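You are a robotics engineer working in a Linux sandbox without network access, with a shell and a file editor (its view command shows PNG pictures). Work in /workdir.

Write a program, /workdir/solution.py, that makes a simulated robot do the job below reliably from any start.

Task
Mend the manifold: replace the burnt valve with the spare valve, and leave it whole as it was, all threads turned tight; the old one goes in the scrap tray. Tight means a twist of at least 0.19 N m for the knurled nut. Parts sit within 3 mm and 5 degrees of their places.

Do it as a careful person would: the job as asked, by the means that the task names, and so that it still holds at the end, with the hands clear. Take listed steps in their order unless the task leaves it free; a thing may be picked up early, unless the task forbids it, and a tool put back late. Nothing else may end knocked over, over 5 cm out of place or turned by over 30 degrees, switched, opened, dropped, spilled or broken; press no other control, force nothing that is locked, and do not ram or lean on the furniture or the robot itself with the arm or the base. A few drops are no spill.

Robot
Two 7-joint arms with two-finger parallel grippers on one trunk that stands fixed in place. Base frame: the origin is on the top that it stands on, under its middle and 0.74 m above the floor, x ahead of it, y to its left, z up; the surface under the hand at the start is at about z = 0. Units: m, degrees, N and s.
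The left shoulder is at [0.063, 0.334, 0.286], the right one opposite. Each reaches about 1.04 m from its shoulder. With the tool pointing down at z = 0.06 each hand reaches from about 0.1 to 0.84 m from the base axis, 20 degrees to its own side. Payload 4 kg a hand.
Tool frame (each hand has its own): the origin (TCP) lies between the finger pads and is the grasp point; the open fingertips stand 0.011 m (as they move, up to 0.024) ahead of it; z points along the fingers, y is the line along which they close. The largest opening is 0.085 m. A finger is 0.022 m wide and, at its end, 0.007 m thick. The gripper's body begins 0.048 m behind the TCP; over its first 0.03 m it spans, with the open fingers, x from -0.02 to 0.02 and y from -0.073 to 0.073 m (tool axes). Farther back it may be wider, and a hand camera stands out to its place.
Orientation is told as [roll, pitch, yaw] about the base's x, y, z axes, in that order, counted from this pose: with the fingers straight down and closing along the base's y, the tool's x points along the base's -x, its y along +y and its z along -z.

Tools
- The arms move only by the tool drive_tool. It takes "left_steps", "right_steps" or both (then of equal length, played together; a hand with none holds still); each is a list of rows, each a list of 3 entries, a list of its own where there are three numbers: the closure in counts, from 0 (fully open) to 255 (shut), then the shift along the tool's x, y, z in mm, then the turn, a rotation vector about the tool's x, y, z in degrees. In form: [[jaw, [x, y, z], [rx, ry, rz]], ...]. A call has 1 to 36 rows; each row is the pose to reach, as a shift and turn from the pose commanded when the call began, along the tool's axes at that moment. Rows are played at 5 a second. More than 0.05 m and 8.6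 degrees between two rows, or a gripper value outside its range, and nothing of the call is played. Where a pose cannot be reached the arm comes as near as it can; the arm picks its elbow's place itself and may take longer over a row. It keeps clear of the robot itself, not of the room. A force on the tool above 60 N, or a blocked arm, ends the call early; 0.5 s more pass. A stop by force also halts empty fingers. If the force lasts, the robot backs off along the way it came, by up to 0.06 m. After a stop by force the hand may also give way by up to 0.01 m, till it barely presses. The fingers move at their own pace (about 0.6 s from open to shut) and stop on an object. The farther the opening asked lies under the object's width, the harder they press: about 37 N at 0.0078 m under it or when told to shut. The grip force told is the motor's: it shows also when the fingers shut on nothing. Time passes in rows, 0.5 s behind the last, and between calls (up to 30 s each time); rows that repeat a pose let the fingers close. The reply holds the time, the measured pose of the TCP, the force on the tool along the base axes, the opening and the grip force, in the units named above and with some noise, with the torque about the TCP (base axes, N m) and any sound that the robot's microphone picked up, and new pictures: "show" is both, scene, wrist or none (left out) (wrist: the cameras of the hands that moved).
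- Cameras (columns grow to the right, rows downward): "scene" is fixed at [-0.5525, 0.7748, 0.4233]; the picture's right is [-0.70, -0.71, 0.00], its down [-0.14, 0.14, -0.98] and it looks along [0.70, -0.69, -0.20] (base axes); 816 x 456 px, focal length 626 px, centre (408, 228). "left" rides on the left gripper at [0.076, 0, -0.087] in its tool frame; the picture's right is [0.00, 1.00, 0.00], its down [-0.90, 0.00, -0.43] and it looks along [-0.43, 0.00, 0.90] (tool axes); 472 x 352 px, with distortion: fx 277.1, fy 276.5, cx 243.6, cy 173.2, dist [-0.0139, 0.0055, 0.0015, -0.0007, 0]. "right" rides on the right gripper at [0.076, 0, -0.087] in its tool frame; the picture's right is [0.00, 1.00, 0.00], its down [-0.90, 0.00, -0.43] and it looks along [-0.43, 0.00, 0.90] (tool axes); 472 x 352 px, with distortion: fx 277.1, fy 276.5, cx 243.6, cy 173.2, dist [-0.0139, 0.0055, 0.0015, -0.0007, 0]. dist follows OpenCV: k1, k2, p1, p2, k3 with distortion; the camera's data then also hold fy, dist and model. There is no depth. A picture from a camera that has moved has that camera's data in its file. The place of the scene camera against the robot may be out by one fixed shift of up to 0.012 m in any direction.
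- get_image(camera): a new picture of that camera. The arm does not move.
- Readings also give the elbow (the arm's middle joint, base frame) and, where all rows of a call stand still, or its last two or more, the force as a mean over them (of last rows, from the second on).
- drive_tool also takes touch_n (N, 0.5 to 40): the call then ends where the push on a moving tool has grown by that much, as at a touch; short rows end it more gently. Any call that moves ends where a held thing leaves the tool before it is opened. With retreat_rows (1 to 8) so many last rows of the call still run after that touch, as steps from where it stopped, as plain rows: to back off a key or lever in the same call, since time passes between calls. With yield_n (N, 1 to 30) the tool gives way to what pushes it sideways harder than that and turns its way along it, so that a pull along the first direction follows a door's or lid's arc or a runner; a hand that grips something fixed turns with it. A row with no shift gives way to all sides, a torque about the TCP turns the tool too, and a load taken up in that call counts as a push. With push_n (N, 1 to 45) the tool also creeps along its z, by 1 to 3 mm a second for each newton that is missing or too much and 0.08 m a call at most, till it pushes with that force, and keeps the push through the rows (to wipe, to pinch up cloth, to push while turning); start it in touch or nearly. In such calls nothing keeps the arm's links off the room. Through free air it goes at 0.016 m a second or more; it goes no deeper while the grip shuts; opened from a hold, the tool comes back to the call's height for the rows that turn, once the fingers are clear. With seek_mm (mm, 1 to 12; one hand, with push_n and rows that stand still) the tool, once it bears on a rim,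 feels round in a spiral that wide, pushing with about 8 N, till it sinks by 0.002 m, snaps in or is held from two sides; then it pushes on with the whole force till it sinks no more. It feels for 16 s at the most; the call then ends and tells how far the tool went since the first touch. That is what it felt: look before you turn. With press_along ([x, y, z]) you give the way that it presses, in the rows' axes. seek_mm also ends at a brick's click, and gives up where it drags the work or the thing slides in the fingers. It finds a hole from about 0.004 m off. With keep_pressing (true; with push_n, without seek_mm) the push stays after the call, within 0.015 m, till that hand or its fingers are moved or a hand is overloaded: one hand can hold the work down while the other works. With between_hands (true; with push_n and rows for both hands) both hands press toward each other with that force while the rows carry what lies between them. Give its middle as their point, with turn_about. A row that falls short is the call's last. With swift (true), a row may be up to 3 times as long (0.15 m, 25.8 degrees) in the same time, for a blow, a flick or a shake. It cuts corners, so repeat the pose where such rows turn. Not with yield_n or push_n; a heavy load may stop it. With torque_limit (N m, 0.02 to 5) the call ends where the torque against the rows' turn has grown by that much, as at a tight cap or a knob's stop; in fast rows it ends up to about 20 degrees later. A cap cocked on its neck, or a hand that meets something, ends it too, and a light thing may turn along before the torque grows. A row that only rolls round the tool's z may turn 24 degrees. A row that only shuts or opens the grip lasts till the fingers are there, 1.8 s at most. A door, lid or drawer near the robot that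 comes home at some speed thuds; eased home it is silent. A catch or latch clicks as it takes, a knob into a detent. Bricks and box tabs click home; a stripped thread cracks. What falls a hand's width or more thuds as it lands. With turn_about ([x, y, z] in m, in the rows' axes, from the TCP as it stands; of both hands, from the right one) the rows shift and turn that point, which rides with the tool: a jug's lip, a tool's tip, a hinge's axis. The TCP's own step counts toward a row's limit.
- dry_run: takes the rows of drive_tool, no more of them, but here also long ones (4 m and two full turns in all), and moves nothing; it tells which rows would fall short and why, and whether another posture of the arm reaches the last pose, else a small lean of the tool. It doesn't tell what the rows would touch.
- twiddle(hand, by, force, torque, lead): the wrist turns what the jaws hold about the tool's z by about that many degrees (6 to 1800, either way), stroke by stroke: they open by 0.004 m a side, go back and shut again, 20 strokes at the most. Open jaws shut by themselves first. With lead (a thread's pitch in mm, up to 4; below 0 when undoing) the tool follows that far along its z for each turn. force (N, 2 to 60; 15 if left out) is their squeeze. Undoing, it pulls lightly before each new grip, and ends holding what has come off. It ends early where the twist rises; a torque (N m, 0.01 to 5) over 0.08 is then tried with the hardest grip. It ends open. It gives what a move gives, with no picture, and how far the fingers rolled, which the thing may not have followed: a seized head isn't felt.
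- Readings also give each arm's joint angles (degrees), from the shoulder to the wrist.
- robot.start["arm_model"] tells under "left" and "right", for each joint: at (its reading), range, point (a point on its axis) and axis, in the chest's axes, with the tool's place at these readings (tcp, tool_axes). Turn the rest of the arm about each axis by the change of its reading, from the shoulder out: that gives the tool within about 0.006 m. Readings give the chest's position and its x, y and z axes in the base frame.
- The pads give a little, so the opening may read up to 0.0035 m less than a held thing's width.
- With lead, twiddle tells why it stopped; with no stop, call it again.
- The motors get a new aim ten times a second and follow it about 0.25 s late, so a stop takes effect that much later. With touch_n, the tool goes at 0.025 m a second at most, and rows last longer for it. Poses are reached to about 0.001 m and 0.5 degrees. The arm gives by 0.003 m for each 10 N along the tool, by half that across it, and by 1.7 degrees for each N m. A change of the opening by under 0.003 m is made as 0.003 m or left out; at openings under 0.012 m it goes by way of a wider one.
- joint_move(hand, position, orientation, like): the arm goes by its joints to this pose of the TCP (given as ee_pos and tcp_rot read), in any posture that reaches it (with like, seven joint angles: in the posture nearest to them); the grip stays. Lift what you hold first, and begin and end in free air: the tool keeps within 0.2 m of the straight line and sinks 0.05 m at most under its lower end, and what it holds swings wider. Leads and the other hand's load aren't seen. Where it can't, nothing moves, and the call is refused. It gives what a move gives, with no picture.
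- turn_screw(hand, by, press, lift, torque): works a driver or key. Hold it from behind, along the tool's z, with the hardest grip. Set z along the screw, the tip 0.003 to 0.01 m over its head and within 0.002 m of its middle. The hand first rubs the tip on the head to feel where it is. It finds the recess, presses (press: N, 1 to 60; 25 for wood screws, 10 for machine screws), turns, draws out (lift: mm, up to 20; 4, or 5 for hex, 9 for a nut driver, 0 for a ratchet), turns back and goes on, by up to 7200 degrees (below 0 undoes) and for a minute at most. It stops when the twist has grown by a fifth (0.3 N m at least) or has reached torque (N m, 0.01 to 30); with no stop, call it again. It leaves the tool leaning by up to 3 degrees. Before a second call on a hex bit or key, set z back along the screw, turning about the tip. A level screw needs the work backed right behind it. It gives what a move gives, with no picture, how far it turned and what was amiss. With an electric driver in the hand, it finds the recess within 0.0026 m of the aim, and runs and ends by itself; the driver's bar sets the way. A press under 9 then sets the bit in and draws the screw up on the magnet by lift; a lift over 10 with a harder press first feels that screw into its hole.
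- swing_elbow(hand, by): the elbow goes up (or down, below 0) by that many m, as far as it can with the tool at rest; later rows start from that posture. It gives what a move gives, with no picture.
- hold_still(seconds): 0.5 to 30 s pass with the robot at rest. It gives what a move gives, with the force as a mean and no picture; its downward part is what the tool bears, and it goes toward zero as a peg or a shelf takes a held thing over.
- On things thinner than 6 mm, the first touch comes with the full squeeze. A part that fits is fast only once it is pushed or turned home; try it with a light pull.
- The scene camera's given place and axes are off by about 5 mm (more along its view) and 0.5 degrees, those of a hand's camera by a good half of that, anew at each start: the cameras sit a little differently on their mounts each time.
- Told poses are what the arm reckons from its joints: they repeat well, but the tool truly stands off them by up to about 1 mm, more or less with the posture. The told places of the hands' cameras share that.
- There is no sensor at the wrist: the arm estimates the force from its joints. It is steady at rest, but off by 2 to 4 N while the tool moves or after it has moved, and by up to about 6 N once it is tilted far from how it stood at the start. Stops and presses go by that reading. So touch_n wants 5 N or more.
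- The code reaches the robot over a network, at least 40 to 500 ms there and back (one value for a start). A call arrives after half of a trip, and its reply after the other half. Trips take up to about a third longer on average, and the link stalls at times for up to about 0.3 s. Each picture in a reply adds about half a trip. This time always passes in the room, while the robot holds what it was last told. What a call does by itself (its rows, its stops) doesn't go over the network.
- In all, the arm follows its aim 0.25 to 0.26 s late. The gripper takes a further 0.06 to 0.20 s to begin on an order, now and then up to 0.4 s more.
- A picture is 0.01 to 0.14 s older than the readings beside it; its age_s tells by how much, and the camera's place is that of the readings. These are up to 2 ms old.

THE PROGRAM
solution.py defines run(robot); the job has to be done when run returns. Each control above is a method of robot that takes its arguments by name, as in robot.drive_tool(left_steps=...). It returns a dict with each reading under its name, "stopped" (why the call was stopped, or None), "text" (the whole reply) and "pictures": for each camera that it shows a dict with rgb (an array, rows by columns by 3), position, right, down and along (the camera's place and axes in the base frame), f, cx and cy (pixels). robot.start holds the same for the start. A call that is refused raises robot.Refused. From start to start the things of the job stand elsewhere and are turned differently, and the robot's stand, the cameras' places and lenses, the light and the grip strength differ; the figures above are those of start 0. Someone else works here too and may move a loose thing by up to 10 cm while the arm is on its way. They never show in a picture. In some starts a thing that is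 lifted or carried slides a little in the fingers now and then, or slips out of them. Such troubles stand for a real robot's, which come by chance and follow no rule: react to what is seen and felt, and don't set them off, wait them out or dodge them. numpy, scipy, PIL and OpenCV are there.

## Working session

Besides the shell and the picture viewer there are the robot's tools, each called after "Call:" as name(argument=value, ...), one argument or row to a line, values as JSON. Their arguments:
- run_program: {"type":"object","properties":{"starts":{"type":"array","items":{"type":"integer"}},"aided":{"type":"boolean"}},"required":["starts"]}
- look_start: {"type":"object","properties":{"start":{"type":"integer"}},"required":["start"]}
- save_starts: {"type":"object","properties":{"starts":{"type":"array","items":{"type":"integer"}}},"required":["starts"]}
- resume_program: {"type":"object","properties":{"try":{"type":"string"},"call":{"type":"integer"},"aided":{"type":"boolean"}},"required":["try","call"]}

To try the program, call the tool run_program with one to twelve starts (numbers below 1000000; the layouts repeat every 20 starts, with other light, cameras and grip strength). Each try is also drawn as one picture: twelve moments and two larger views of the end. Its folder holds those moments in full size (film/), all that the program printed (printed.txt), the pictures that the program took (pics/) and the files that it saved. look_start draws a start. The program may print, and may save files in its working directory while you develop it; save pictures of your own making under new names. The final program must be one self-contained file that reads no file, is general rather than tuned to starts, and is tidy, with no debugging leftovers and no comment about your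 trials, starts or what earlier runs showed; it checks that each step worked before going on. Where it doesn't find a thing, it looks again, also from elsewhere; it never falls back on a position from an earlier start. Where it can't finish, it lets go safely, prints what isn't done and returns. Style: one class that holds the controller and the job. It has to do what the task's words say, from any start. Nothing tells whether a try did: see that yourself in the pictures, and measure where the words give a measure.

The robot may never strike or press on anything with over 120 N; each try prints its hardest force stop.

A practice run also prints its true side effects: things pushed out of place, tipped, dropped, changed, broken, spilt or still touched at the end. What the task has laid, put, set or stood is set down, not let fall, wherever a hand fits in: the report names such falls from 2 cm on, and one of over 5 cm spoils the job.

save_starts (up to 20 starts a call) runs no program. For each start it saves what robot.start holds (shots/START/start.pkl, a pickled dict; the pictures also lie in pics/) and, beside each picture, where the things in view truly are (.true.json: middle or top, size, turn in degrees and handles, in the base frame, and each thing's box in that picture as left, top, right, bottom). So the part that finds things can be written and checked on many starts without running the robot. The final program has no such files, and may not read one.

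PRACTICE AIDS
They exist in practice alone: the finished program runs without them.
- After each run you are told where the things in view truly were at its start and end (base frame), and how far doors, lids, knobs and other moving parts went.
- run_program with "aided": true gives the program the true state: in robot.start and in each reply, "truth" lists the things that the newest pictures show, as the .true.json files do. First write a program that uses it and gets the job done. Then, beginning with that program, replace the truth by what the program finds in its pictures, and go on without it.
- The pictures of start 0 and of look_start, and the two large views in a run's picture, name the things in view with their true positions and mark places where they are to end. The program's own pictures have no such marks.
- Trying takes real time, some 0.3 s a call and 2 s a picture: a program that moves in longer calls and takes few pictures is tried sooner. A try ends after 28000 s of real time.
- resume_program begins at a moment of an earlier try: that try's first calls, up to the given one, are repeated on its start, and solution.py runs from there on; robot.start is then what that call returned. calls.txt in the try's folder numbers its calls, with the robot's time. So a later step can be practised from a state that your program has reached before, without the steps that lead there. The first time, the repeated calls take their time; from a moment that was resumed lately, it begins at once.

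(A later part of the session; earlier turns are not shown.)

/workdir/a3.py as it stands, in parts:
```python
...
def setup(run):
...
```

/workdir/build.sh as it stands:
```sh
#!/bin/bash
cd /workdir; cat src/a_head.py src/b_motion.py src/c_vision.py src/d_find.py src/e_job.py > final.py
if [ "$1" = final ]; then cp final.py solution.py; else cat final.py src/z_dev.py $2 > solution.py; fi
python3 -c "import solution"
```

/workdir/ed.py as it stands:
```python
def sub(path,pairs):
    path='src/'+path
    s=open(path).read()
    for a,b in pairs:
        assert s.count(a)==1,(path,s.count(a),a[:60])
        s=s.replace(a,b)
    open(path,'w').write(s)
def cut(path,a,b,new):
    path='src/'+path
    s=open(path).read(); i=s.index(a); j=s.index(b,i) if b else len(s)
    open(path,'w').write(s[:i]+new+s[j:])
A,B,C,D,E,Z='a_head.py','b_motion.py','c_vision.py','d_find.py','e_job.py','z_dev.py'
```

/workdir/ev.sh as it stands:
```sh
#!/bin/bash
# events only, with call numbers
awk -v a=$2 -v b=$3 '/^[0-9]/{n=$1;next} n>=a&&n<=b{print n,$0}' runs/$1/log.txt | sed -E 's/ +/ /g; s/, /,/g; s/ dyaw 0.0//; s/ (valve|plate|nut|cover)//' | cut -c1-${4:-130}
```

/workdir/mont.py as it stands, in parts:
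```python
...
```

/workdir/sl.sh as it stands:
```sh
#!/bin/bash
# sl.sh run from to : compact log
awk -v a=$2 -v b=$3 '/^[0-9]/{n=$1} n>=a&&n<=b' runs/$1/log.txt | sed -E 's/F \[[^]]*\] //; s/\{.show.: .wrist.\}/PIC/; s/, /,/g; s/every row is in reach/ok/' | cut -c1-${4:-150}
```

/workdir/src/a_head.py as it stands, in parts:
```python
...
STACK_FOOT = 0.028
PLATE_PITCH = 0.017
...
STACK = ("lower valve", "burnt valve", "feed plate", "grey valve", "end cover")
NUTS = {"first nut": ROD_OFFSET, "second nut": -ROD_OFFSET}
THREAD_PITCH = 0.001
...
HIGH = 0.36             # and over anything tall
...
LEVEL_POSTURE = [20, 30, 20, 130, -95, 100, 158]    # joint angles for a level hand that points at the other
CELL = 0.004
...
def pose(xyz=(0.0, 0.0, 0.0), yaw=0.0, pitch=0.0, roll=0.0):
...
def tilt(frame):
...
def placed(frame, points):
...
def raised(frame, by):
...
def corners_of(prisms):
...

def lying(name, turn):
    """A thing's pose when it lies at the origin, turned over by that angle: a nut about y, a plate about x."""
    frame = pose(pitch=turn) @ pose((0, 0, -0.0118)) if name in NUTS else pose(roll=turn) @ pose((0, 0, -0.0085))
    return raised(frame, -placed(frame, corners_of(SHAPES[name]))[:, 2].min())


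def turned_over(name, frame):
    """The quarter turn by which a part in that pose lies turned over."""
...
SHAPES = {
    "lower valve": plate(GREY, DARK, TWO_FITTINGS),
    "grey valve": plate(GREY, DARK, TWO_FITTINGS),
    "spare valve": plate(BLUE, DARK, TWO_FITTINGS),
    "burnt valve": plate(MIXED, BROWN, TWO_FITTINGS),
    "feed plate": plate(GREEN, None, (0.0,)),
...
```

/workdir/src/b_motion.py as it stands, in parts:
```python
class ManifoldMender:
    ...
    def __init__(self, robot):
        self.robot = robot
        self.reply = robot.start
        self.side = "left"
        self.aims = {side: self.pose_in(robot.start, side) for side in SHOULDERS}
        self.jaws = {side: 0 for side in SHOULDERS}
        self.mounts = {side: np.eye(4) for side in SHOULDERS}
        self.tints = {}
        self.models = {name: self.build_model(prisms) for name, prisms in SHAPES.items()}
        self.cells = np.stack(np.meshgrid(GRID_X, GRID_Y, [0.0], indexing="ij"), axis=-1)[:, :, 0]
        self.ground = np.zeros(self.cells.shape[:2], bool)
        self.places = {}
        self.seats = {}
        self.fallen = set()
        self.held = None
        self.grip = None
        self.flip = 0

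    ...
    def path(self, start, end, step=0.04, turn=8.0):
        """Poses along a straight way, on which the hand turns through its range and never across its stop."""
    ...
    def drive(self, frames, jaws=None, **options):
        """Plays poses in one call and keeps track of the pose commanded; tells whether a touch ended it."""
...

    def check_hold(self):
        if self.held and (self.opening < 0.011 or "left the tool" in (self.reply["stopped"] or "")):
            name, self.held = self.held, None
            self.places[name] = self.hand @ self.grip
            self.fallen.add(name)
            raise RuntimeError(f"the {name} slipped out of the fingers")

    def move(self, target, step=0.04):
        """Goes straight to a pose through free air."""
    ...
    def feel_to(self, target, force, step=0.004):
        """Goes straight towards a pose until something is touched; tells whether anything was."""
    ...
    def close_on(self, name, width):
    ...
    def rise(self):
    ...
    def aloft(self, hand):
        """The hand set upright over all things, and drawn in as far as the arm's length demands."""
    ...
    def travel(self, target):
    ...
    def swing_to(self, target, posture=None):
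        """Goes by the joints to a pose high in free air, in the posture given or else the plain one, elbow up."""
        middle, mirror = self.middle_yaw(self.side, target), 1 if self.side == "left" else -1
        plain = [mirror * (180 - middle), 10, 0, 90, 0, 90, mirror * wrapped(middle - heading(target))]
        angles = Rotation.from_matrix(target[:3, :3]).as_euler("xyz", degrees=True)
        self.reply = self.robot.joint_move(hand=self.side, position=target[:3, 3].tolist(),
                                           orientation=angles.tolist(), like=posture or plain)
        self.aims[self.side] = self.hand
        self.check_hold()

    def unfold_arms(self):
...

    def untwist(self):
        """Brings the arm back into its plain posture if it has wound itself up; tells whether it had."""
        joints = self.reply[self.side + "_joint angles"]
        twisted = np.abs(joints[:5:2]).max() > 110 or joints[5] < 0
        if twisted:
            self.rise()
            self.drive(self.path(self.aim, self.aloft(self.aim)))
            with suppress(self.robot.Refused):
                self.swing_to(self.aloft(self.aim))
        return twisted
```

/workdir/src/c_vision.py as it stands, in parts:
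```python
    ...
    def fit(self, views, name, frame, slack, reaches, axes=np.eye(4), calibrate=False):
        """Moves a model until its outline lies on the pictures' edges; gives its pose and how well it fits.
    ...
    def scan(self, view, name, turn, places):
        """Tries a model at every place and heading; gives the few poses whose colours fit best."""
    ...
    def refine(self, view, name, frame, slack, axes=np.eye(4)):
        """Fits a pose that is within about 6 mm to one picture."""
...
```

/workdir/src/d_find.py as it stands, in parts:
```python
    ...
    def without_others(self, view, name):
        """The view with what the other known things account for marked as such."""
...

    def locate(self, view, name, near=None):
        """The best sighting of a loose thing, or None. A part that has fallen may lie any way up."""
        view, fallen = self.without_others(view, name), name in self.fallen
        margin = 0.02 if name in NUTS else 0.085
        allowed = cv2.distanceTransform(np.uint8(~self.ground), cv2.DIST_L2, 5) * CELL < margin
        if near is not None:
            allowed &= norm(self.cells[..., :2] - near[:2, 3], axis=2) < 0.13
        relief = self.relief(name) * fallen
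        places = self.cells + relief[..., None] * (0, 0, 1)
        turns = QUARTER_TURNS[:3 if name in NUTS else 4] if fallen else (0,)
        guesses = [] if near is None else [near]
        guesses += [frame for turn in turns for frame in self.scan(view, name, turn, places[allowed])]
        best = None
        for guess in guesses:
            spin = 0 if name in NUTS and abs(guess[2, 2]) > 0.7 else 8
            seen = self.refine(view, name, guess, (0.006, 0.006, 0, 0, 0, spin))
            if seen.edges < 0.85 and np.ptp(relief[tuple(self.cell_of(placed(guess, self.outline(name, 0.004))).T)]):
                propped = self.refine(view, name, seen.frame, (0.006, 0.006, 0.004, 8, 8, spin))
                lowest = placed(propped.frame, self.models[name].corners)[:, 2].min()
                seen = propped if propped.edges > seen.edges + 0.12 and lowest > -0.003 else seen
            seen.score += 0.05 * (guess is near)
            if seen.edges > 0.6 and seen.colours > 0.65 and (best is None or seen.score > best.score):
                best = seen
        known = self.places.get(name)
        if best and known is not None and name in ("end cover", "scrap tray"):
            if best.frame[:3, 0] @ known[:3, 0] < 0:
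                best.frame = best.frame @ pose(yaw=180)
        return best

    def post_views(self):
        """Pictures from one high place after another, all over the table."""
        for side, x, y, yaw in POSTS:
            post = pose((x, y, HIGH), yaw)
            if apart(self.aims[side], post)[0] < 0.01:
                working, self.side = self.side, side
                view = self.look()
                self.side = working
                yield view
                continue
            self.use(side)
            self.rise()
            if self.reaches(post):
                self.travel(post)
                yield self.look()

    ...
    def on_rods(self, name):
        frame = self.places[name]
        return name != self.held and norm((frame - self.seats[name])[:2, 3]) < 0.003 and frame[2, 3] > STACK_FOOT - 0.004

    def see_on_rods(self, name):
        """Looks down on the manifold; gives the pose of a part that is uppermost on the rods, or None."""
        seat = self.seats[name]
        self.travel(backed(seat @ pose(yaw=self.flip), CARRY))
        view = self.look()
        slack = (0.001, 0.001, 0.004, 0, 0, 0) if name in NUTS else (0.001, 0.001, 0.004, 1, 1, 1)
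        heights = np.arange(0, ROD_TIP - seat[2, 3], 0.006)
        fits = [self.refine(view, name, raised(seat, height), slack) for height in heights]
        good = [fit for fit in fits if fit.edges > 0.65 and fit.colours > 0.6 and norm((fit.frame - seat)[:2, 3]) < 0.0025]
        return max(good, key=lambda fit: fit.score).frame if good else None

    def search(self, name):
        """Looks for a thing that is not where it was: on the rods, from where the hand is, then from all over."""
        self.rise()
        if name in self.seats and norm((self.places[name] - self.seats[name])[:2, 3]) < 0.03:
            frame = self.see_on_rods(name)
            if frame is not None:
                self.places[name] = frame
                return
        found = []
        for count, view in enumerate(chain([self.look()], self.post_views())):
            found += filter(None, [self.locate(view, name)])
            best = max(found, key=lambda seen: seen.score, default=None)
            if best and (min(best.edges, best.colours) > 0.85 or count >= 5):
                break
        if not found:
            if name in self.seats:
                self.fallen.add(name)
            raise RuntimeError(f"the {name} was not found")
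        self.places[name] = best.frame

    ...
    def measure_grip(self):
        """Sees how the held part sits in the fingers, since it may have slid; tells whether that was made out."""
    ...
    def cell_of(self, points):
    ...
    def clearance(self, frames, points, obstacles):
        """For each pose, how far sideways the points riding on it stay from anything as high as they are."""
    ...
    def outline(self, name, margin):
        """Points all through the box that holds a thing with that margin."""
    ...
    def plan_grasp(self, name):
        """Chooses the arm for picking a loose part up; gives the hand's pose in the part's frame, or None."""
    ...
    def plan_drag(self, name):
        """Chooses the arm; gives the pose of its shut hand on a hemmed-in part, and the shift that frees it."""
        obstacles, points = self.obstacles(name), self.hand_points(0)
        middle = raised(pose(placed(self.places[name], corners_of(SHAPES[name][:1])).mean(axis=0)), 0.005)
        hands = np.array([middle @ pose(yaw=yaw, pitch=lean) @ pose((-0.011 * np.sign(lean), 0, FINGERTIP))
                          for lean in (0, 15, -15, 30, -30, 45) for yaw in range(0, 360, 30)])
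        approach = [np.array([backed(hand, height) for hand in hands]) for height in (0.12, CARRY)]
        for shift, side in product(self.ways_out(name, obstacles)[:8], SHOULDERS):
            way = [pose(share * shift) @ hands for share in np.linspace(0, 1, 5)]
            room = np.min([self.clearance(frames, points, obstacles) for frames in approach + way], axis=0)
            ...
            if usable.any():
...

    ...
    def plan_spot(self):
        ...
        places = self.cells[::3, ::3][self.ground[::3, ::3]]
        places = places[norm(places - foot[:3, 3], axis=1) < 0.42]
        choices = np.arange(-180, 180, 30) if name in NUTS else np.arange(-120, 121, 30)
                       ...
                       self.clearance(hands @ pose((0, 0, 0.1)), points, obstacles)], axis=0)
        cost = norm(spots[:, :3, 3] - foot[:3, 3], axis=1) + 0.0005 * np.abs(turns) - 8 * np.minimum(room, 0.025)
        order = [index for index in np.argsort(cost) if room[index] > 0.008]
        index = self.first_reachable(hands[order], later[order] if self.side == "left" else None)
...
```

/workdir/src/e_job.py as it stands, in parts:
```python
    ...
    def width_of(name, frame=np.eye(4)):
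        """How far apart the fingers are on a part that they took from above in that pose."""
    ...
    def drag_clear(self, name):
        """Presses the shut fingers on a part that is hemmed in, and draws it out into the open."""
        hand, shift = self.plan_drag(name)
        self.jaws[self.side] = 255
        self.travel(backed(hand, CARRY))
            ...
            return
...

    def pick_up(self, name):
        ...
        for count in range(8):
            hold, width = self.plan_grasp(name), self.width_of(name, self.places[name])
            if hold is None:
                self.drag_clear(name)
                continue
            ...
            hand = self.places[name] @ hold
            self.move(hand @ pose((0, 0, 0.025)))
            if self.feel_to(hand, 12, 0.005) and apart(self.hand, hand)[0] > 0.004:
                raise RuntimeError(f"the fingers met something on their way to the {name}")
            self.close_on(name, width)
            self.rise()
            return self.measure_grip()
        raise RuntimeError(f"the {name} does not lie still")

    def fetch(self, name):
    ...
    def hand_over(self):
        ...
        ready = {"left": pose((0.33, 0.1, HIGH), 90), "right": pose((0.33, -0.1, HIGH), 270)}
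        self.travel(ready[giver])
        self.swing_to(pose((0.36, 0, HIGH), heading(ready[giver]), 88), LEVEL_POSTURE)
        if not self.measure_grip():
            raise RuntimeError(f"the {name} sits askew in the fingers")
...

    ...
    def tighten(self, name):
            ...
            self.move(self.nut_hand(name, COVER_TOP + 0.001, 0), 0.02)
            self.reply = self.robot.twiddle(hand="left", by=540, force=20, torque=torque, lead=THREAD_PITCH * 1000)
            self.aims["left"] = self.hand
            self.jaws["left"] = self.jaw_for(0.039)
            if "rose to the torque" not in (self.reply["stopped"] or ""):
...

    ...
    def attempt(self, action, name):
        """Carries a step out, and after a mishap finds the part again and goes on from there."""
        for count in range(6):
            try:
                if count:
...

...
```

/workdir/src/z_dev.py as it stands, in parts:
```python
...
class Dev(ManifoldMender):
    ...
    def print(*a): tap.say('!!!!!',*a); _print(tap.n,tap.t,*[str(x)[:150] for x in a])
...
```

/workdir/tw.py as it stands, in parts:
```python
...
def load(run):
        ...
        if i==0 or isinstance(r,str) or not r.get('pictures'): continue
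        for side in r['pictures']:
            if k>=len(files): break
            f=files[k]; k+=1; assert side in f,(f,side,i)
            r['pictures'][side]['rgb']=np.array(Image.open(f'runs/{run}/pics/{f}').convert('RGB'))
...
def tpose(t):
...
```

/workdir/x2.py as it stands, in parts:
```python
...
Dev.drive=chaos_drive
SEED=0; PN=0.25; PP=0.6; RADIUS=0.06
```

```bash
cd /workdir; for r in 014_start24 014_start27 014_start28 014_start33 015_start15; do grep -B1 'slipped' runs/$r/log.txt | grep drive | sed -E 's/F \[[^]]*\] //; s/ q \[[^]]*\]//; s/, /,/g' | cut -c1-105; done; ./sl.sh 015_start22 198 201 260; ./ev.sh 015_start34 300 345 130 | grep -v 'none$' | head -20; ./sl.sh 015_start34 322 328 150; grep -c DRAG runs/015*/log.txt | tr '\n' ' '
```

```text
46 drive l 7 105.7 [0.356,-0.0497,0.052] [-0.1,0.3,-89.9] o 0.0 {'touch_n': 6} stopped in row 1 (left han
126 drive l 5 350.2 [0.1652,-0.1549,0.1789] [-0.5,-0.4,113.1] o 0.0  stopped in row 4 (left hand): the he
48 drive l 19 158.6 [0.3577,-0.0435,0.18] [0.1,1.1,89.9] o 0.0  stopped in row 19 (left hand): the held t
861 drive l 11 1289.4 [0.3549,-0.0447,0.0789] [0.0,-0.1,90.1] o 0.0  stopped in row 4 (left hand): the he
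77 drive l 18 199.2 [0.1264,-0.1141,0.1802] [-0.3,1.0,101.8] o 0.0  stopped in row 17 (left hand): the he
72 drive l 15 255.6 [0.1387,-0.0698,0.1794] [-0.3,0.4,131.4] o 0.0  stopped in row 14 (left hand): the he
115 drive l 7 327.2 [0.2402,-0.0519,0.1429] [0.1,0.2,90.2] o 0.0313  stopped in row 5 (left hand): the he
215 drive l 11 482.6 [0.2363,-0.2266,0.0858] [0.0,0.1,90.6] o 0.0  stopped in row 5 (left hand): the held
157 drive l 8 426.7 [0.1898,-0.151,0.174] [0.0,0.0,89.6] o 0.0118  stopped in row 8 (left hand): the held
198 dry left left hand would fall short: row 11,12,13,14,15,16,17 (row 11: the arm would meet the other arm; short by 0.001 m and 13.0 degrees; another posture of the arm reaches the last pose)
199 dry left left hand would fall short: row 14,15,16,17,18,19,20,21 (row 14: the arm would meet the other arm; short by 0.0 m and 4.0 degrees; another posture of the arm reaches the last pose)
!!!!! Setback: there is no room to set the burnt valve down.
200 dry left left hand would fall short: row 11,12,13,14,15,16,17 (row 11: the arm would meet the other arm; short by 0.001 m and 13.0 degrees; another posture of the arm reaches the last pose)
201 dry left left hand would fall short: row 14,15,16,17,18,19,20,21 (row 14: the arm would meet the other arm; short by 0.0 m and 4.0 degrees; another posture of the arm reaches the last pose)
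!!!!! Setback: there is no room to set the burnt valve down.
302 GRIP feed [0.3,0.1,-26.9] y-0.1 t0.3 n1 e0.99 c0.99 ERR [0.1,0.5,0.1] dyaw -0.2 ttilt 0
309 RODS feed [-1.3,0.3,0.9] y-0.3 t0.6 n11 e0.89 c0.79 ERR [-0.5,0.5,0.3] dyaw -0.3 ttilt 0
309 ===== put_on grey
310 GRASP grey left [0.0,0.0,26.5] y-0.0 t0.0
312 LOC grey [91.6,-189.9,0.0] y-0.2 t0.0 e0.97 c0.92 ERR [-0.9,1.1,-0.5] dyaw -0.2 ttilt 0
314 LOC grey [61.4,-241.1,0.0] y1.1 t0.0 e0.91 c0.98 ERR [-0.1,0.7,-0.5] dyaw 0.1 ttilt 0
320 DRAG grey left [59.0,-245.2,38.6] y-120.0 t15.0 [0. 0.05 0. ]
325 LOC grey [61.2,-240.8,0.0] y1.2 t0.0 e0.94 c0.92 ERR [-0.3,1.0,-0.5] dyaw 0.2 ttilt 0
328 !!!!! Setback: the hand did not get where it was sent.
332 LOC grey [61.6,-240.8,0.0] y1.1 t0.0 e0.91 c0.95 ERR [0.1,1.0,-0.5] dyaw 0.1 ttilt 0
342 DRAG grey left [62.5,-239.3,39.0] y-120.0 t30.0 [0. 0.05 0. ]
344 LOC grey [61.5,-241.0,0.0] y1.3 t0.0 e0.93 c0.80 ERR [0.0,0.7,-0.5] dyaw 0.3 ttilt 0
322 drive l 30 677.5 [0.0782,-0.2126,0.3601] [0.0,-0.3,-127.9] o 0.0 q [110,38,53,53,-30,100,-122]   
323 drive l 1 678.4 [0.0784,-0.2137,0.3605] [-0.3,0.1,-120.1] o 0.0 q [110,39,54,52,-31,102,-129]   
324 drive l 5 680.0 [0.0785,-0.2135,0.18] [0.0,-14.9,-119.8] o 0.0 q [113,37,49,94,-46,58,-109]   
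325 drive l 1 680.9 [0.0778,-0.2131,0.1805] [0.1,-14.9,-119.9] o 0.0 q [113,37,49,94,-46,58,-109] PIC  
   LOC grey valve [61.2,-240.8,0.0] y1.2 t0.0 e0.94 c0.92 ERR [-0.3,1.0,-0.5] dyaw 0.2 ttilt 0
326 drive l 3 682.6 [0.0598,-0.2436,0.0844] [-0.2,-15.1,-119.9] o 0.0 q [109,46,39,93,-53,48,-105]   
327 drive l 1 683.5 [0.0598,-0.2435,0.0844] [-0.2,-15.3,-119.9] o 0.0 q [109,46,39,94,-53,48,-105]   
328 drive l 1 684.3 [0.0598,-0.2436,0.0844] [-0.2,-15.3,-119.9] o 0.0 q [109,46,39,94,-53,48,-105]   
!!!!! Setback: the hand did not get where it was sent.
runs/015_start15/log.txt:2 runs/015_start20/log.txt:2 runs/015_start21/log.txt:0 runs/015_start22/log.txt:0 runs/015_start23/log.txt:0 runs/015_start25/log.txt:0 runs/015_start29/log.txt:0 runs/015_start31/log.txt:0 runs/015_start32/log.txt:0 runs/015_start34/log.txt:2 
```

```bash
cd /workdir; f(){ ./sl.sh $1 $2 $3 ${4:-140} | grep -v 'dry'| sed -E 's/ q \[[^]]*\]//; s/ (valve|plate)//'; }; f 015_start34 344 352; for r in 15 20; do ./ev.sh 015_start$r 0 999 | grep -A3 DRAG; done; ./ev.sh 015_start20 350 404 | grep -v none; ./ev.sh 015_start15 172 215 | head -20
```

```text
344 drive l 1 699.7 [0.0977,-0.1791,0.1795] [0.2,-30.0,-120.5] o 0.0 PIC  
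   LOC grey [61.5,-241.0,0.0] y1.3 t0.0 e0.93 c0.80 ERR [0.0,0.7,-0.5] dyaw 0.3 ttilt 0
345 drive l 4 701.7 [0.0633,-0.2395,0.0777] [0.1,-29.9,-120.5] o 0.0   
346 drive l 13 704.7 [0.0625,-0.2404,0.0433] [0.2,-30.0,-120.5] o 0.0 {'touch_n': 6} stopped in row 11 (left hand
347 drive l 10 707.3 [0.0616,-0.1928,0.0432] [0.4,-30.7,-120.7] o 0.0 {'push_n': 10,'press_along': [0.4999999999
348 drive l 1 708.4 [0.0634,-0.19,0.077] [0.2,-30.0,-120.5] o 0.0   
349 drive l 1 709.2 [0.0605,-0.1929,0.0831] [0.2,-30.7,-120.5] o 0.0   
350 drive l 4 710.7 [0.0861,-0.1498,0.1803] [0.2,-30.8,-120.5] o 0.0   
351 drive l 1 711.6 [0.0859,-0.1498,0.1799] [0.1,-30.7,-120.5] o 0.0 PIC  
   LOC grey [61.7,-189.2,0.0] y0.4 t0.0 e0.96 c0.90 ERR [0.2,0.7,-0.5] dyaw 0.4 ttilt 0
   GRASP grey left [0.0,0.0,26.5] y-0.0 t0.0
345 DRAG grey left [128.3,-125.9,42.1] y180.0 t0.0 [0. 0.12 0. ]
347 LOC grey [104.5,-119.7,17.7] y-98.0 t180.0 e0.98 c0.96 ERR [1.0,-0.1,0.2] dyaw -180.0 ttilt 180
348 GRASP grey left [28.4,0.0,-11.3] y-180.0 t158.0
350 LOC grey [104.1,-119.7,17.7] y-98.1 t180.0 e1.00 c0.99 ERR [0.6,-0.1,0.2] dyaw 179.9 ttilt 180
--
485 DRAG end left [261.3,-108.9,35.3] y-0.0 t0.0 [0.104 0.06 0. ]
487 LOC end [261.4,-109.0,0.0] y92.4 t0.0 e0.99 c1.00 ERR [0.4,-0.0,0.5] dyaw -0.6 ttilt 180
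494 LOC end [365.4,-51.7,0.0] y92.9 t0.0 e0.97 c1.00 ERR [0.4,-0.7,0.5] dyaw -0.1 ttilt 180
495 GRASP end left [0.0,0.0,26.5] y-0.0 t0.0
270 DRAG feed left [89.6,-161.7,41.6] y-0.0 t0.0 [-0.043 0.025 0. ]
272 LOC feed [87.9,-162.2,24.8] y-73.2 t154.4 e0.98 c0.98 ERR [-0.4,-0.2,1.2] dyaw 179.8 ttilt 155
272 GRASP feed left none
273 DRAG feed left [91.5,-160.9,44.2] y-0.0 t0.0 [-0.025 0.043 0. ]
275 LOC feed [87.9,-162.0,24.8] y-73.2 t154.4 e0.98 c0.98 ERR [-0.4,-0.1,1.2] dyaw 179.8 ttilt 155
282 LOC feed [63.6,-118.9,17.7] y-65.7 t180.0 e1.00 c0.98 
283 GRASP feed left [20.0,0.0,-8.8] y-180.0 t180.0
350 !!!!! CHAOS grey [-17.0,3.0,154.0] -> [([-10.0,-0.0,37.0],0,0),([-32.0,91.0,25.0],-31,180)]
350 !!!!! Setback: dropped.
386 !!!!! Setback: the grey was not found.
404 LOC grey [44.6,298.7,21.0] y-34.4 t90.0 e0.61 c0.77 ERR [-117.9,480.7,-4.0] dyaw -93.4 ttilt 180
404 !!!!! Setback: the grey lies where no hand can get at it.
172 !!!!! CHAOS burnt [19.0,6.0,157.0] -> [([-61.0,82.0,22.0],0,12)]
172 !!!!! Setback: dropped.
175 RODS burnt [0.0,0.2,-17.4] y0.8 t0.4 n14 e0.92 c0.71 ERR [82.4,49.9,14.1] dyaw 0.6 ttilt 12
177 RODS burnt [0.1,0.1,-17.5] y0.8 t0.4 n14 e0.91 c0.73 ERR [82.4,50.0,14.0] dyaw 0.6 ttilt 12
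179 !!!!! Setback: the fingers did not close on the burnt.
184 RODS burnt [-0.1,0.2,-17.6] y0.8 t0.6 n14 e0.91 c0.71 ERR [82.3,49.8,13.9] dyaw 0.7 ttilt 12
186 RODS burnt [-0.1,0.1,-17.6] y0.8 t0.1 n14 e0.92 c0.72 ERR [82.4,49.8,13.9] dyaw 0.7 ttilt 12
188 !!!!! Setback: the fingers did not close on the burnt.
193 RODS burnt [-0.1,0.0,-17.5] y0.8 t0.1 n14 e0.92 c0.72 ERR [82.4,49.8,14.0] dyaw 0.7 ttilt 12
195 RODS burnt [-0.0,0.1,-17.5] y0.8 t0.1 n14 e0.92 c0.72 ERR [82.4,49.8,14.0] dyaw 0.7 ttilt 12
197 !!!!! Setback: the fingers did not close on the burnt.
202 RODS burnt none n14 e0.61 c0.66 
203 LOC burnt [108.7,-200.0,15.4] y89.8 t10.6 e0.99 c0.90 ERR [0.6,-0.9,-0.2] dyaw -0.2 ttilt 12
204 GRASP burnt left [11.2,0.0,29.0] y-0.0 t30.0
206 LOC burnt [108.9,-200.1,15.4] y89.1 t10.6 e0.97 c0.91 ERR [0.6,-0.9,-0.2] dyaw -0.9 ttilt 12
208 LOC burnt [109.2,-200.0,15.4] y89.1 t10.6 e0.97 c0.93 ERR [0.9,-0.9,-0.2] dyaw -0.9 ttilt 12
213 GRIP burnt [6.4,0.0,-30.8] y-0.4 t35.5 n1 e0.98 c0.94 ERR [0.6,-0.8,-0.0] dyaw -0.2 ttilt 17
214 SPOT burnt [-40.0,-214.0,0.0] y29.8 t0.0
```

```bash
cd /workdir; cat > x3.py <<'E'

def xrun(s):
    s.jaws['left']=255
    for k in range(2):
        r=s.robot.swing_elbow(hand='left',by=0.3); print(r['left_joint angles'],r['left_elbow'],r['left_ee_pos'],r['time_s'],r['stopped']); s.reply=r
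    s.swing_to(pose((0.36, 0, HIGH), 90, 88), LEVEL_POSTURE); print(s.reply['left_joint angles'])
    for k in range(1):
        r=s.robot.swing_elbow(hand='right',by=0.3); print(r['right_joint angles'],r['right_elbow'],r['stopped'])
Dev.run=xrun
E
./build.sh dev x3.py
```

```text
(no output)
```

Call:
resume_program(
  try="015_start32",
  call=254,
  aided=true,
)

```text
start 32: the program ran to its end; ended at 561 s after 4 calls; force stops 0; side effects: none; picture: runs/016_start32/film.png
truly, at the start (base frame, m): grey valve middle [0.24, -0.161, 0.037], turned -90.0 degrees; spare valve middle [0.253, -0.308, 0.009], turned 42.0 degrees; feed plate middle [0.24, -0.144, 0.07], turned -90.0 degrees; grey valve middle [0.24, -0.161, 0.087], turned -90.0 degrees; end cover middle [0.24, -0.15, 0.104], turned -90.0 degrees; knurled nut middle [0.24, -0.122, 0.12], turned -90.0 degrees; knurled nut middle [0.24, -0.178, 0.12], turned -90.0 degrees; burnt valve middle [0.24, -0.161, 0.053], turned -90.0 degrees; valve leaflet middle [0.573, 0.03, 0.133], turned -88.0 degrees; scrap tray middle [0.27, 0.1, 0.015], turned -90.0 degrees
truly, at the end (base frame, m): grey valve middle [0.24, -0.16, 0.037], turned -91.0 degrees; spare valve middle [0.23, -0.301, 0.009], turned 78.0 degrees; grey valve middle [0.138, 0.039, 0.009], turned -90.0 degrees; end cover middle [0.366, -0.083, 0.008], turned -90.0 degrees; knurled nut middle [0.354, -0.18, 0.009], turned 135.0 degrees; knurled nut middle [0.115, -0.119, 0.009], turned 14.0 degrees; valve leaflet middle [0.573, 0.03, 0.133], turned -88.0 degrees; scrap tray middle [0.27, 0.1, 0.015], turned -90.0 degrees
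1 552.9 [2.5, 9.5, -45.1, 89.8, 7.0, 83.8, 42.1] [0.125, 0.3341, 0.7019] [0.3296, 0.0999, 0.3575] 552.9 None
2 553.9 [2.4, 9.5, -45.2, 89.8, 7.0, 83.8, 42.1] [0.1251, 0.335, 0.7018] [0.3296, 0.0999, 0.3575] 553.9 None
3 560.4 [18.9, 27.0, 19.8, 133.1, -93.7, 96.2, 158.5]
4 561.3 [-3.0, 5.7, 53.9, 93.0, -4.5, 83.7, -32.7] [0.1059, -0.3402, 0.7039] None
```

```bash
cd /workdir; cat > p3.py <<'E'
exec(open('ed.py').read())
sub(A,[('''        self.fallen = set()
''','''        self.fallen = set()
        self.lost = set()
        self.fumbles = 0
''')])
cut(B,'''    def untwist(self):''',None,'') if False else None
s=open(B).read(); i=s.index('    def untwist(self):')
s=s[:i]+'''    def untwist(self):
        """Brings the arm back into its plain posture if it has drifted out of it; tells whether it had."""
        if abs(self.reply[self.side + "_joint angles"][2]) < 50 and not self.wound_up():
            return False
        self.rise()
        self.settle(self.robot.swing_elbow(hand=self.side, by=0.3))
        if self.wound_up():
            self.drive(self.path(self.aim, self.aloft(self.aim)))
            with suppress(self.robot.Refused):
                self.swing_to(self.aloft(self.aim))
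        return True

    def wound_up(self):
        joints = self.reply[self.side + "_joint angles"]
        return abs(joints[0]) > 135 or max(abs(joints[2]), abs(joints[4])) > 110 or joints[5] < 0
'''
open(B,'w').write(s)
sub(B,[('''        self.reply = self.robot.joint_move(hand=self.side, position=target[:3, 3].tolist(),
                                           orientation=angles.tolist(), like=posture or plain)
        self.aims[self.side] = self.hand
        self.check_hold()
''','''        self.settle(self.robot.joint_move(hand=self.side, position=target[:3, 3].tolist(),
                                          orientation=angles.tolist(), like=posture or plain))
'''),
('''    def check_hold(self):''','''    def settle(self, reply):
        """Takes note of where a call that moves by itself has left the hand."""
        self.reply = reply
        self.aims[self.side] = self.hand
        self.check_hold()

    def check_hold(self):''')])
sub(E,[('''            self.reply = self.robot.twiddle(hand="left", by=540, force=20, torque=torque, lead=THREAD_PITCH * 1000)
            self.aims["left"] = self.hand
''','''            self.settle(self.robot.twiddle(hand="left", by=540, force=20, torque=torque, lead=THREAD_PITCH * 1000))
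'''),
('''        self.travel(ready[giver])
''','''        self.travel(ready[giver])
        self.untwist()
'''),
('''            hold, width = self.plan_grasp(name), self.width_of(name, self.places[name])
            if hold is None:
''','''            frame = self.places[name]
            askew = tilt(frame @ inv(lying(name, turned_over(name, frame)))) > 20 and frame[2, 3] < 0.06
            hold, width = None if askew or self.fumbles > 1 else self.plan_grasp(name), self.width_of(name, frame)
            if hold is None:
'''),
('''        hand, shift = self.plan_drag(name)
''','''        self.fumbles = 0
        hand, shift = self.plan_drag(name)
'''),
('''            self.move(hand @ pose((0, 0, 0.025)))
            if self.feel_to(hand, 12''','''            self.fumbles += 1
            self.move(hand @ pose((0, 0, 0.025)))
            if self.feel_to(hand, 12'''),
('''            self.close_on(name, width)
            self.rise()
            return self.measure_grip()''','''            self.close_on(name, width)
            self.fumbles = 0
            self.lost.discard(name)
            self.rise()
            return self.measure_grip()''')])
cut(D,'    def locate(self','    def post_views','''    def guesses(self, view, name, near):
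        """Rough poses for a loose thing. One that has fallen may lie any way up, and one that is lost at any slant."""
        margin = 0.02 if name in NUTS else 0.085
        allowed = cv2.distanceTransform(np.uint8(~self.ground), cv2.DIST_L2, 5) * CELL < margin
        if near is not None:
            allowed &= norm(self.cells[..., :2] - near[:2, 3], axis=2) < 0.13
        turns, layers = [0], [self.cells[allowed]]
        if name in self.fallen:
            relief = self.relief(name)
            turns, layers = [0, 180, 90, -90], [(self.cells + relief[..., None] * (0, 0, 1))[allowed]]
        if name in self.lost:
            perch = cv2.dilate(relief, np.ones((13, 13))) - 0.006
            turns += [40, 140, -40, -140]
            layers += [(self.cells + perch[..., None] * (0, 0, 1))[allowed & (perch > relief)]]
        turns = [turn for turn in turns if turn >= 0 or name not in NUTS]
        return [frame for turn, places in product(turns, layers) for frame in self.scan(view, name, turn, places)]

    def locate(self, view, name, near=None):
        """The best sighting of a loose thing, or None."""
        lost, relief = name in self.lost, self.relief(name) * (name in self.fallen)
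        view = view if lost else self.without_others(view, name)
        others = [middle_of(other, frame) for other, frame in self.places.items() if other not in (name, "scrap tray")]
        sightings = []
        for guess in ([] if near is None else [near]) + self.guesses(view, name, near):
            spin = 0 if name in NUTS and abs(guess[2, 2]) > 0.9 else 8
            seen = self.refine(view, name, guess, (0.006, 0.006, 0, 0, 0, spin))
            uneven = np.ptp(relief[tuple(self.cell_of(placed(guess, self.outline(name, 0.004))).T)])
            if seen.edges < 0.85 and (lost or uneven):
                propped = self.refine(view, name, seen.frame, (0.006, 0.006, 0.004, 8, 8, spin))
                lowest = placed(propped.frame, self.models[name].corners)[:, 2].min()
                seen = propped if propped.edges > seen.edges + 0.12 and lowest > -0.003 else seen
            seen.score += 0.05 * (guess is near)
            taken = any(norm(middle - middle_of(name, seen.frame)) < 0.012 for middle in others)
            if seen.edges > (0.7 if name in self.fallen else 0.6) and seen.colours > 0.65 and not taken:
                sightings.append(seen)
        best, known = max(sightings, key=lambda seen: seen.score, default=None), self.places.get(name)
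        if best and known is not None and name in ("end cover", "scrap tray") and best.frame[:3, 0] @ known[:3, 0] < 0:
            best.frame = best.frame @ pose(yaw=180)
        return best

''')
sub(A,[('''def lying(name, turn):''','''def middle_of(name, frame):
    """The middle of a thing's body."""
    return placed(frame, corners_of(SHAPES[name][:1])).mean(axis=0)


def lying(name, turn):''')])
sub(D,[("middle = raised(pose(placed(self.places[name], corners_of(SHAPES[name][:1])).mean(axis=0)), 0.005)","middle = raised(pose(middle_of(name, self.places[name])), 0.005)"),
('''        good = [fit for fit in fits if fit.edges > 0.65 and fit.colours > 0.6 and norm((fit.frame - seat)[:2, 3]) < 0.0025]
''','''        good = [fit for fit in fits if fit.edges > 0.65 and fit.colours > 0.6
                and norm((fit.frame - seat)[:2, 3]) < 0.0025 and (fit.frame - seat)[2, 3] > -0.005]
'''),
('''            if name in self.seats:
                self.fallen.add(name)
''','''            if name in self.seats:
                (self.lost if name in self.fallen else self.fallen).add(name)
'''),
("axis=1) < 0.42]","axis=1) < 0.7]"),
('''        cost = norm(spots[:, :3, 3] - foot[:3, 3], axis=1) + 0.0005 * np.abs(turns) - 8 * np.minimum(room, 0.025)
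''','''        head_room = self.clearance(spots, np.array([(0, 0, 0.07)]), obstacles)
        cost = (norm(spots[:, :3, 3] - foot[:3, 3], axis=1) + 0.0005 * np.abs(turns)
                - 8 * np.minimum(room, 0.025) - 2.5 * np.minimum(head_room, 0.15))
''')])
E
python3 p3.py; ./build.sh; cat > b5.py <<'E'
from a3 import *
def test(run,name,a,b,level):
    v,W=setup(run); foot=v.places.pop('manifold'); v.places={'foot':foot}
    v.seats={n: raised(foot, STACK_FOOT + l * PLATE_PITCH) for l, n in enumerate(STACK)}
    last={}
    for w in W:
        for t in w.truth or []:
            if 'centre' not in t: continue
            n=t['name']
            if n=='knurled nut' or n=='valve leaflet': continue
            if n=='grey valve' and abs(t['centre'][2]-0.037)<0.002: n='lower valve'
            last[n]=t
        if a<=w.i<=b and w.side=='left':
            for n,t in last.items():
                if n!=name: v.places[n]=tpose(t)
            v.places[name]=raised(foot,0.15)
            v.fallen={name}; v.lost={name} if level else set(); v.reply=w.reply
            t0=time.time(); o=v.locate(w,name); t=last[name]
            vis=any(q is t for q in w.truth)
            print(w.i,'vis',vis,'none' if o is None else (np.round((placed(o.frame,np.array([-.0105,0,.0085]))-t['centre'])*1000),round(tilt(o.frame)),t['tilt'],'e%.2f c%.2f s%.2f'%(o.edges,o.colours,o.score)),'%.1fs'%(time.time()-t0))
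if __name__=='__main__':
    test('015_start20','grey valve',351,386,1)
    test('015_start21','burnt valve',148,190,1)
    test('015_start23','burnt valve',171,176,1)
    test('015_start25','burnt valve',145,148,0)
E
python3 b5.py
```

```text
Traceback (most recent call last):
  File "/workdir/p3.py", line 2, in <module>
    sub(A,[('''        self.fallen = set()
    ~~~^^^^^^^^^^^^^^^^^^^^^^^^^^^^^^^^^^^
  File "<string>", line 5, in sub
AssertionError: ('src/a_head.py', 0, '        self.fallen = set()\n')
Traceback (most recent call last):
  File "/workdir/b5.py", line 22, in <module>
    test('015_start20','grey valve',351,386,1)
    ~~~~^^^^^^^^^^^^^^^^^^^^^^^^^^^^^^^^^^^^^^
  File "/workdir/b5.py", line 3, in test
    v,W=setup(run); foot=v.places.pop('manifold'); v.places={'foot':foot}
        ~~~~~^^^^^
  File "/workdir/a3.py", line 5, in setup
    v,W=load(run)
        ~~~~^^^^^
  File "<string>", line 21, in load
AssertionError: ('103_left.png', 'scene', 78)
```

```bash
cd /workdir; sed -i "0,/^sub(A,\[('''        self.fallen/s//sub(B,[('''        self.fallen/" p3.py; python3 p3.py; ./build.sh; python3 - <<'E'
s=open('tw.py').read()
s=s.replace("        for side in r['pictures']:\n","        for side in [q for q in r['pictures'] if q!='scene']:\n")
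s=s.replace("f=files[k]; k+=1; assert side in f,(f,side,i)","f=files[k]; f=f.split('_')[0]+'_'+side+'.png'; k+=1")
open('tw.py','w').write(s)
E
python3 b5.py
```

```text
353 vis True none 1.8s
354 vis True none 1.9s
358 vis True none 10.5s
361 vis True none 12.3s
364 vis True none 5.4s
368 vis True none 10.1s
371 vis True none 9.9s
374 vis True none 8.8s
386 vis True none 7.0s
150 vis True none 3.6s
151 vis True none 3.2s
155 vis True none 7.9s
158 vis True none 7.4s
161 vis True none 10.4s
165 vis True none 12.8s
168 vis True none 2.9s
170 vis True none 3.8s
171 vis True none 3.8s
176 vis True none 5.1s
179 vis True none 7.6s
183 vis True none 12.2s
187 vis True none 9.7s
173 vis True (array([ -4.,   4., -12.]), 180, 131, 'e0.64 c0.90 s1.06') 3.3s
175 vis True none 3.4s
147 vis True none 2.3sTraceback (most recent call last):
  File "/workdir/p3.py", line 8, in <module>
    s=open(B).read(); i=s.index('    def untwist(self):')
      ~~~~^^^
FileNotFoundError: [Errno 2] No such file or directory: 'b_motion.py'
```

```bash
cd /workdir; python3 - <<'E'
s=open('p3.py').read()
i=s.index("sub(B,[('''        self.fallen"); j=s.index("s=open(B).read()")
s=s[:i]+s[j:]
s=s.replace("open(B)","open('src/'+B)").replace("open(B,'w')","open('src/'+B,'w')")
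open('p3.py','w').write(s)
E
python3 p3.py && ./build.sh && python3 b5.py
```

```text
353 vis True (array([-0., -1.,  1.]), 180, 180, 'e0.95 c0.97 s1.51') 10.3s
354 vis True (array([-0., -1.,  0.]), 180, 180, 'e0.97 c0.97 s1.52') 10.2s
358 vis True none 22.6s
361 vis True none 28.3s
364 vis True (array([-1., -1.,  0.]), 180, 180, 'e0.91 c0.98 s1.45') 20.1s
368 vis True none 26.2s
371 vis True none 27.2s
374 vis True (array([ 1., -1.,  0.]), 180, 180, 'e0.99 c0.93 s1.48') 24.1s
386 vis True none 15.2s
150 vis True (array([0., 0., 0.]), 166, 14, 'e0.93 c0.95 s1.46') 11.9s
151 vis True (array([0., 0., 0.]), 166, 14, 'e0.91 c0.95 s1.44') 14.4s
155 vis True none 14.0s
158 vis True (array([ 42.,  20., -63.]), 90, 14, 'e0.83 c0.87 s1.07') 20.5s
161 vis True (array([ 0., -0.,  0.]), 14, 14, 'e0.96 c0.88 s1.51') 30.4s
165 vis True none 33.2s
168 vis True (array([-0.,  1.,  0.]), 165, 14, 'e0.98 c0.95 s1.45') 11.4s
170 vis True none 14.7s
171 vis True none 14.3s
176 vis True none 13.0s
179 vis True (array([ 120.,  699., -104.]), 140, 14, 'e0.74 c0.82 s1.10') 20.3s
183 vis True (array([ 0., -0.,  0.]), 15, 14, 'e0.97 c0.83 s1.41') 33.5s
187 vis True (array([ 26., -54., -65.]), 90, 14, 'e0.73 c0.84 s1.03') 26.5s
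173 vis True (array([2., 1., 1.]), 131, 131, 'e0.97 c0.87 s1.39') 13.8s
175 vis True (array([2., 0., 1.]), 131, 131, 'e0.99 c0.88 s1.47') 14.8s
147 vis True none 2.8s
```

```bash
cd /workdir; cat > p4.py <<'E'
exec(open('ed.py').read())
sub(D,[('''        sightings = []
        for guess''','''        sightings, needed = [], 0.85 if lost else 0.7 if name in self.fallen else 0.6
        for guess'''),('seen.edges > (0.7 if name in self.fallen else 0.6) and','seen.edges > needed and')])
sub(E,[('for count in range(6):\n            try:','for count in range(9):\n            try:')])
E
python3 p4.py; sed -i 's/^SEED=0; PN=0.25; PP=0.6/SEED=1; PN=0.15; PP=0.6/' x2.py; ./build.sh dev x2.py
```

```text
(no output)
```

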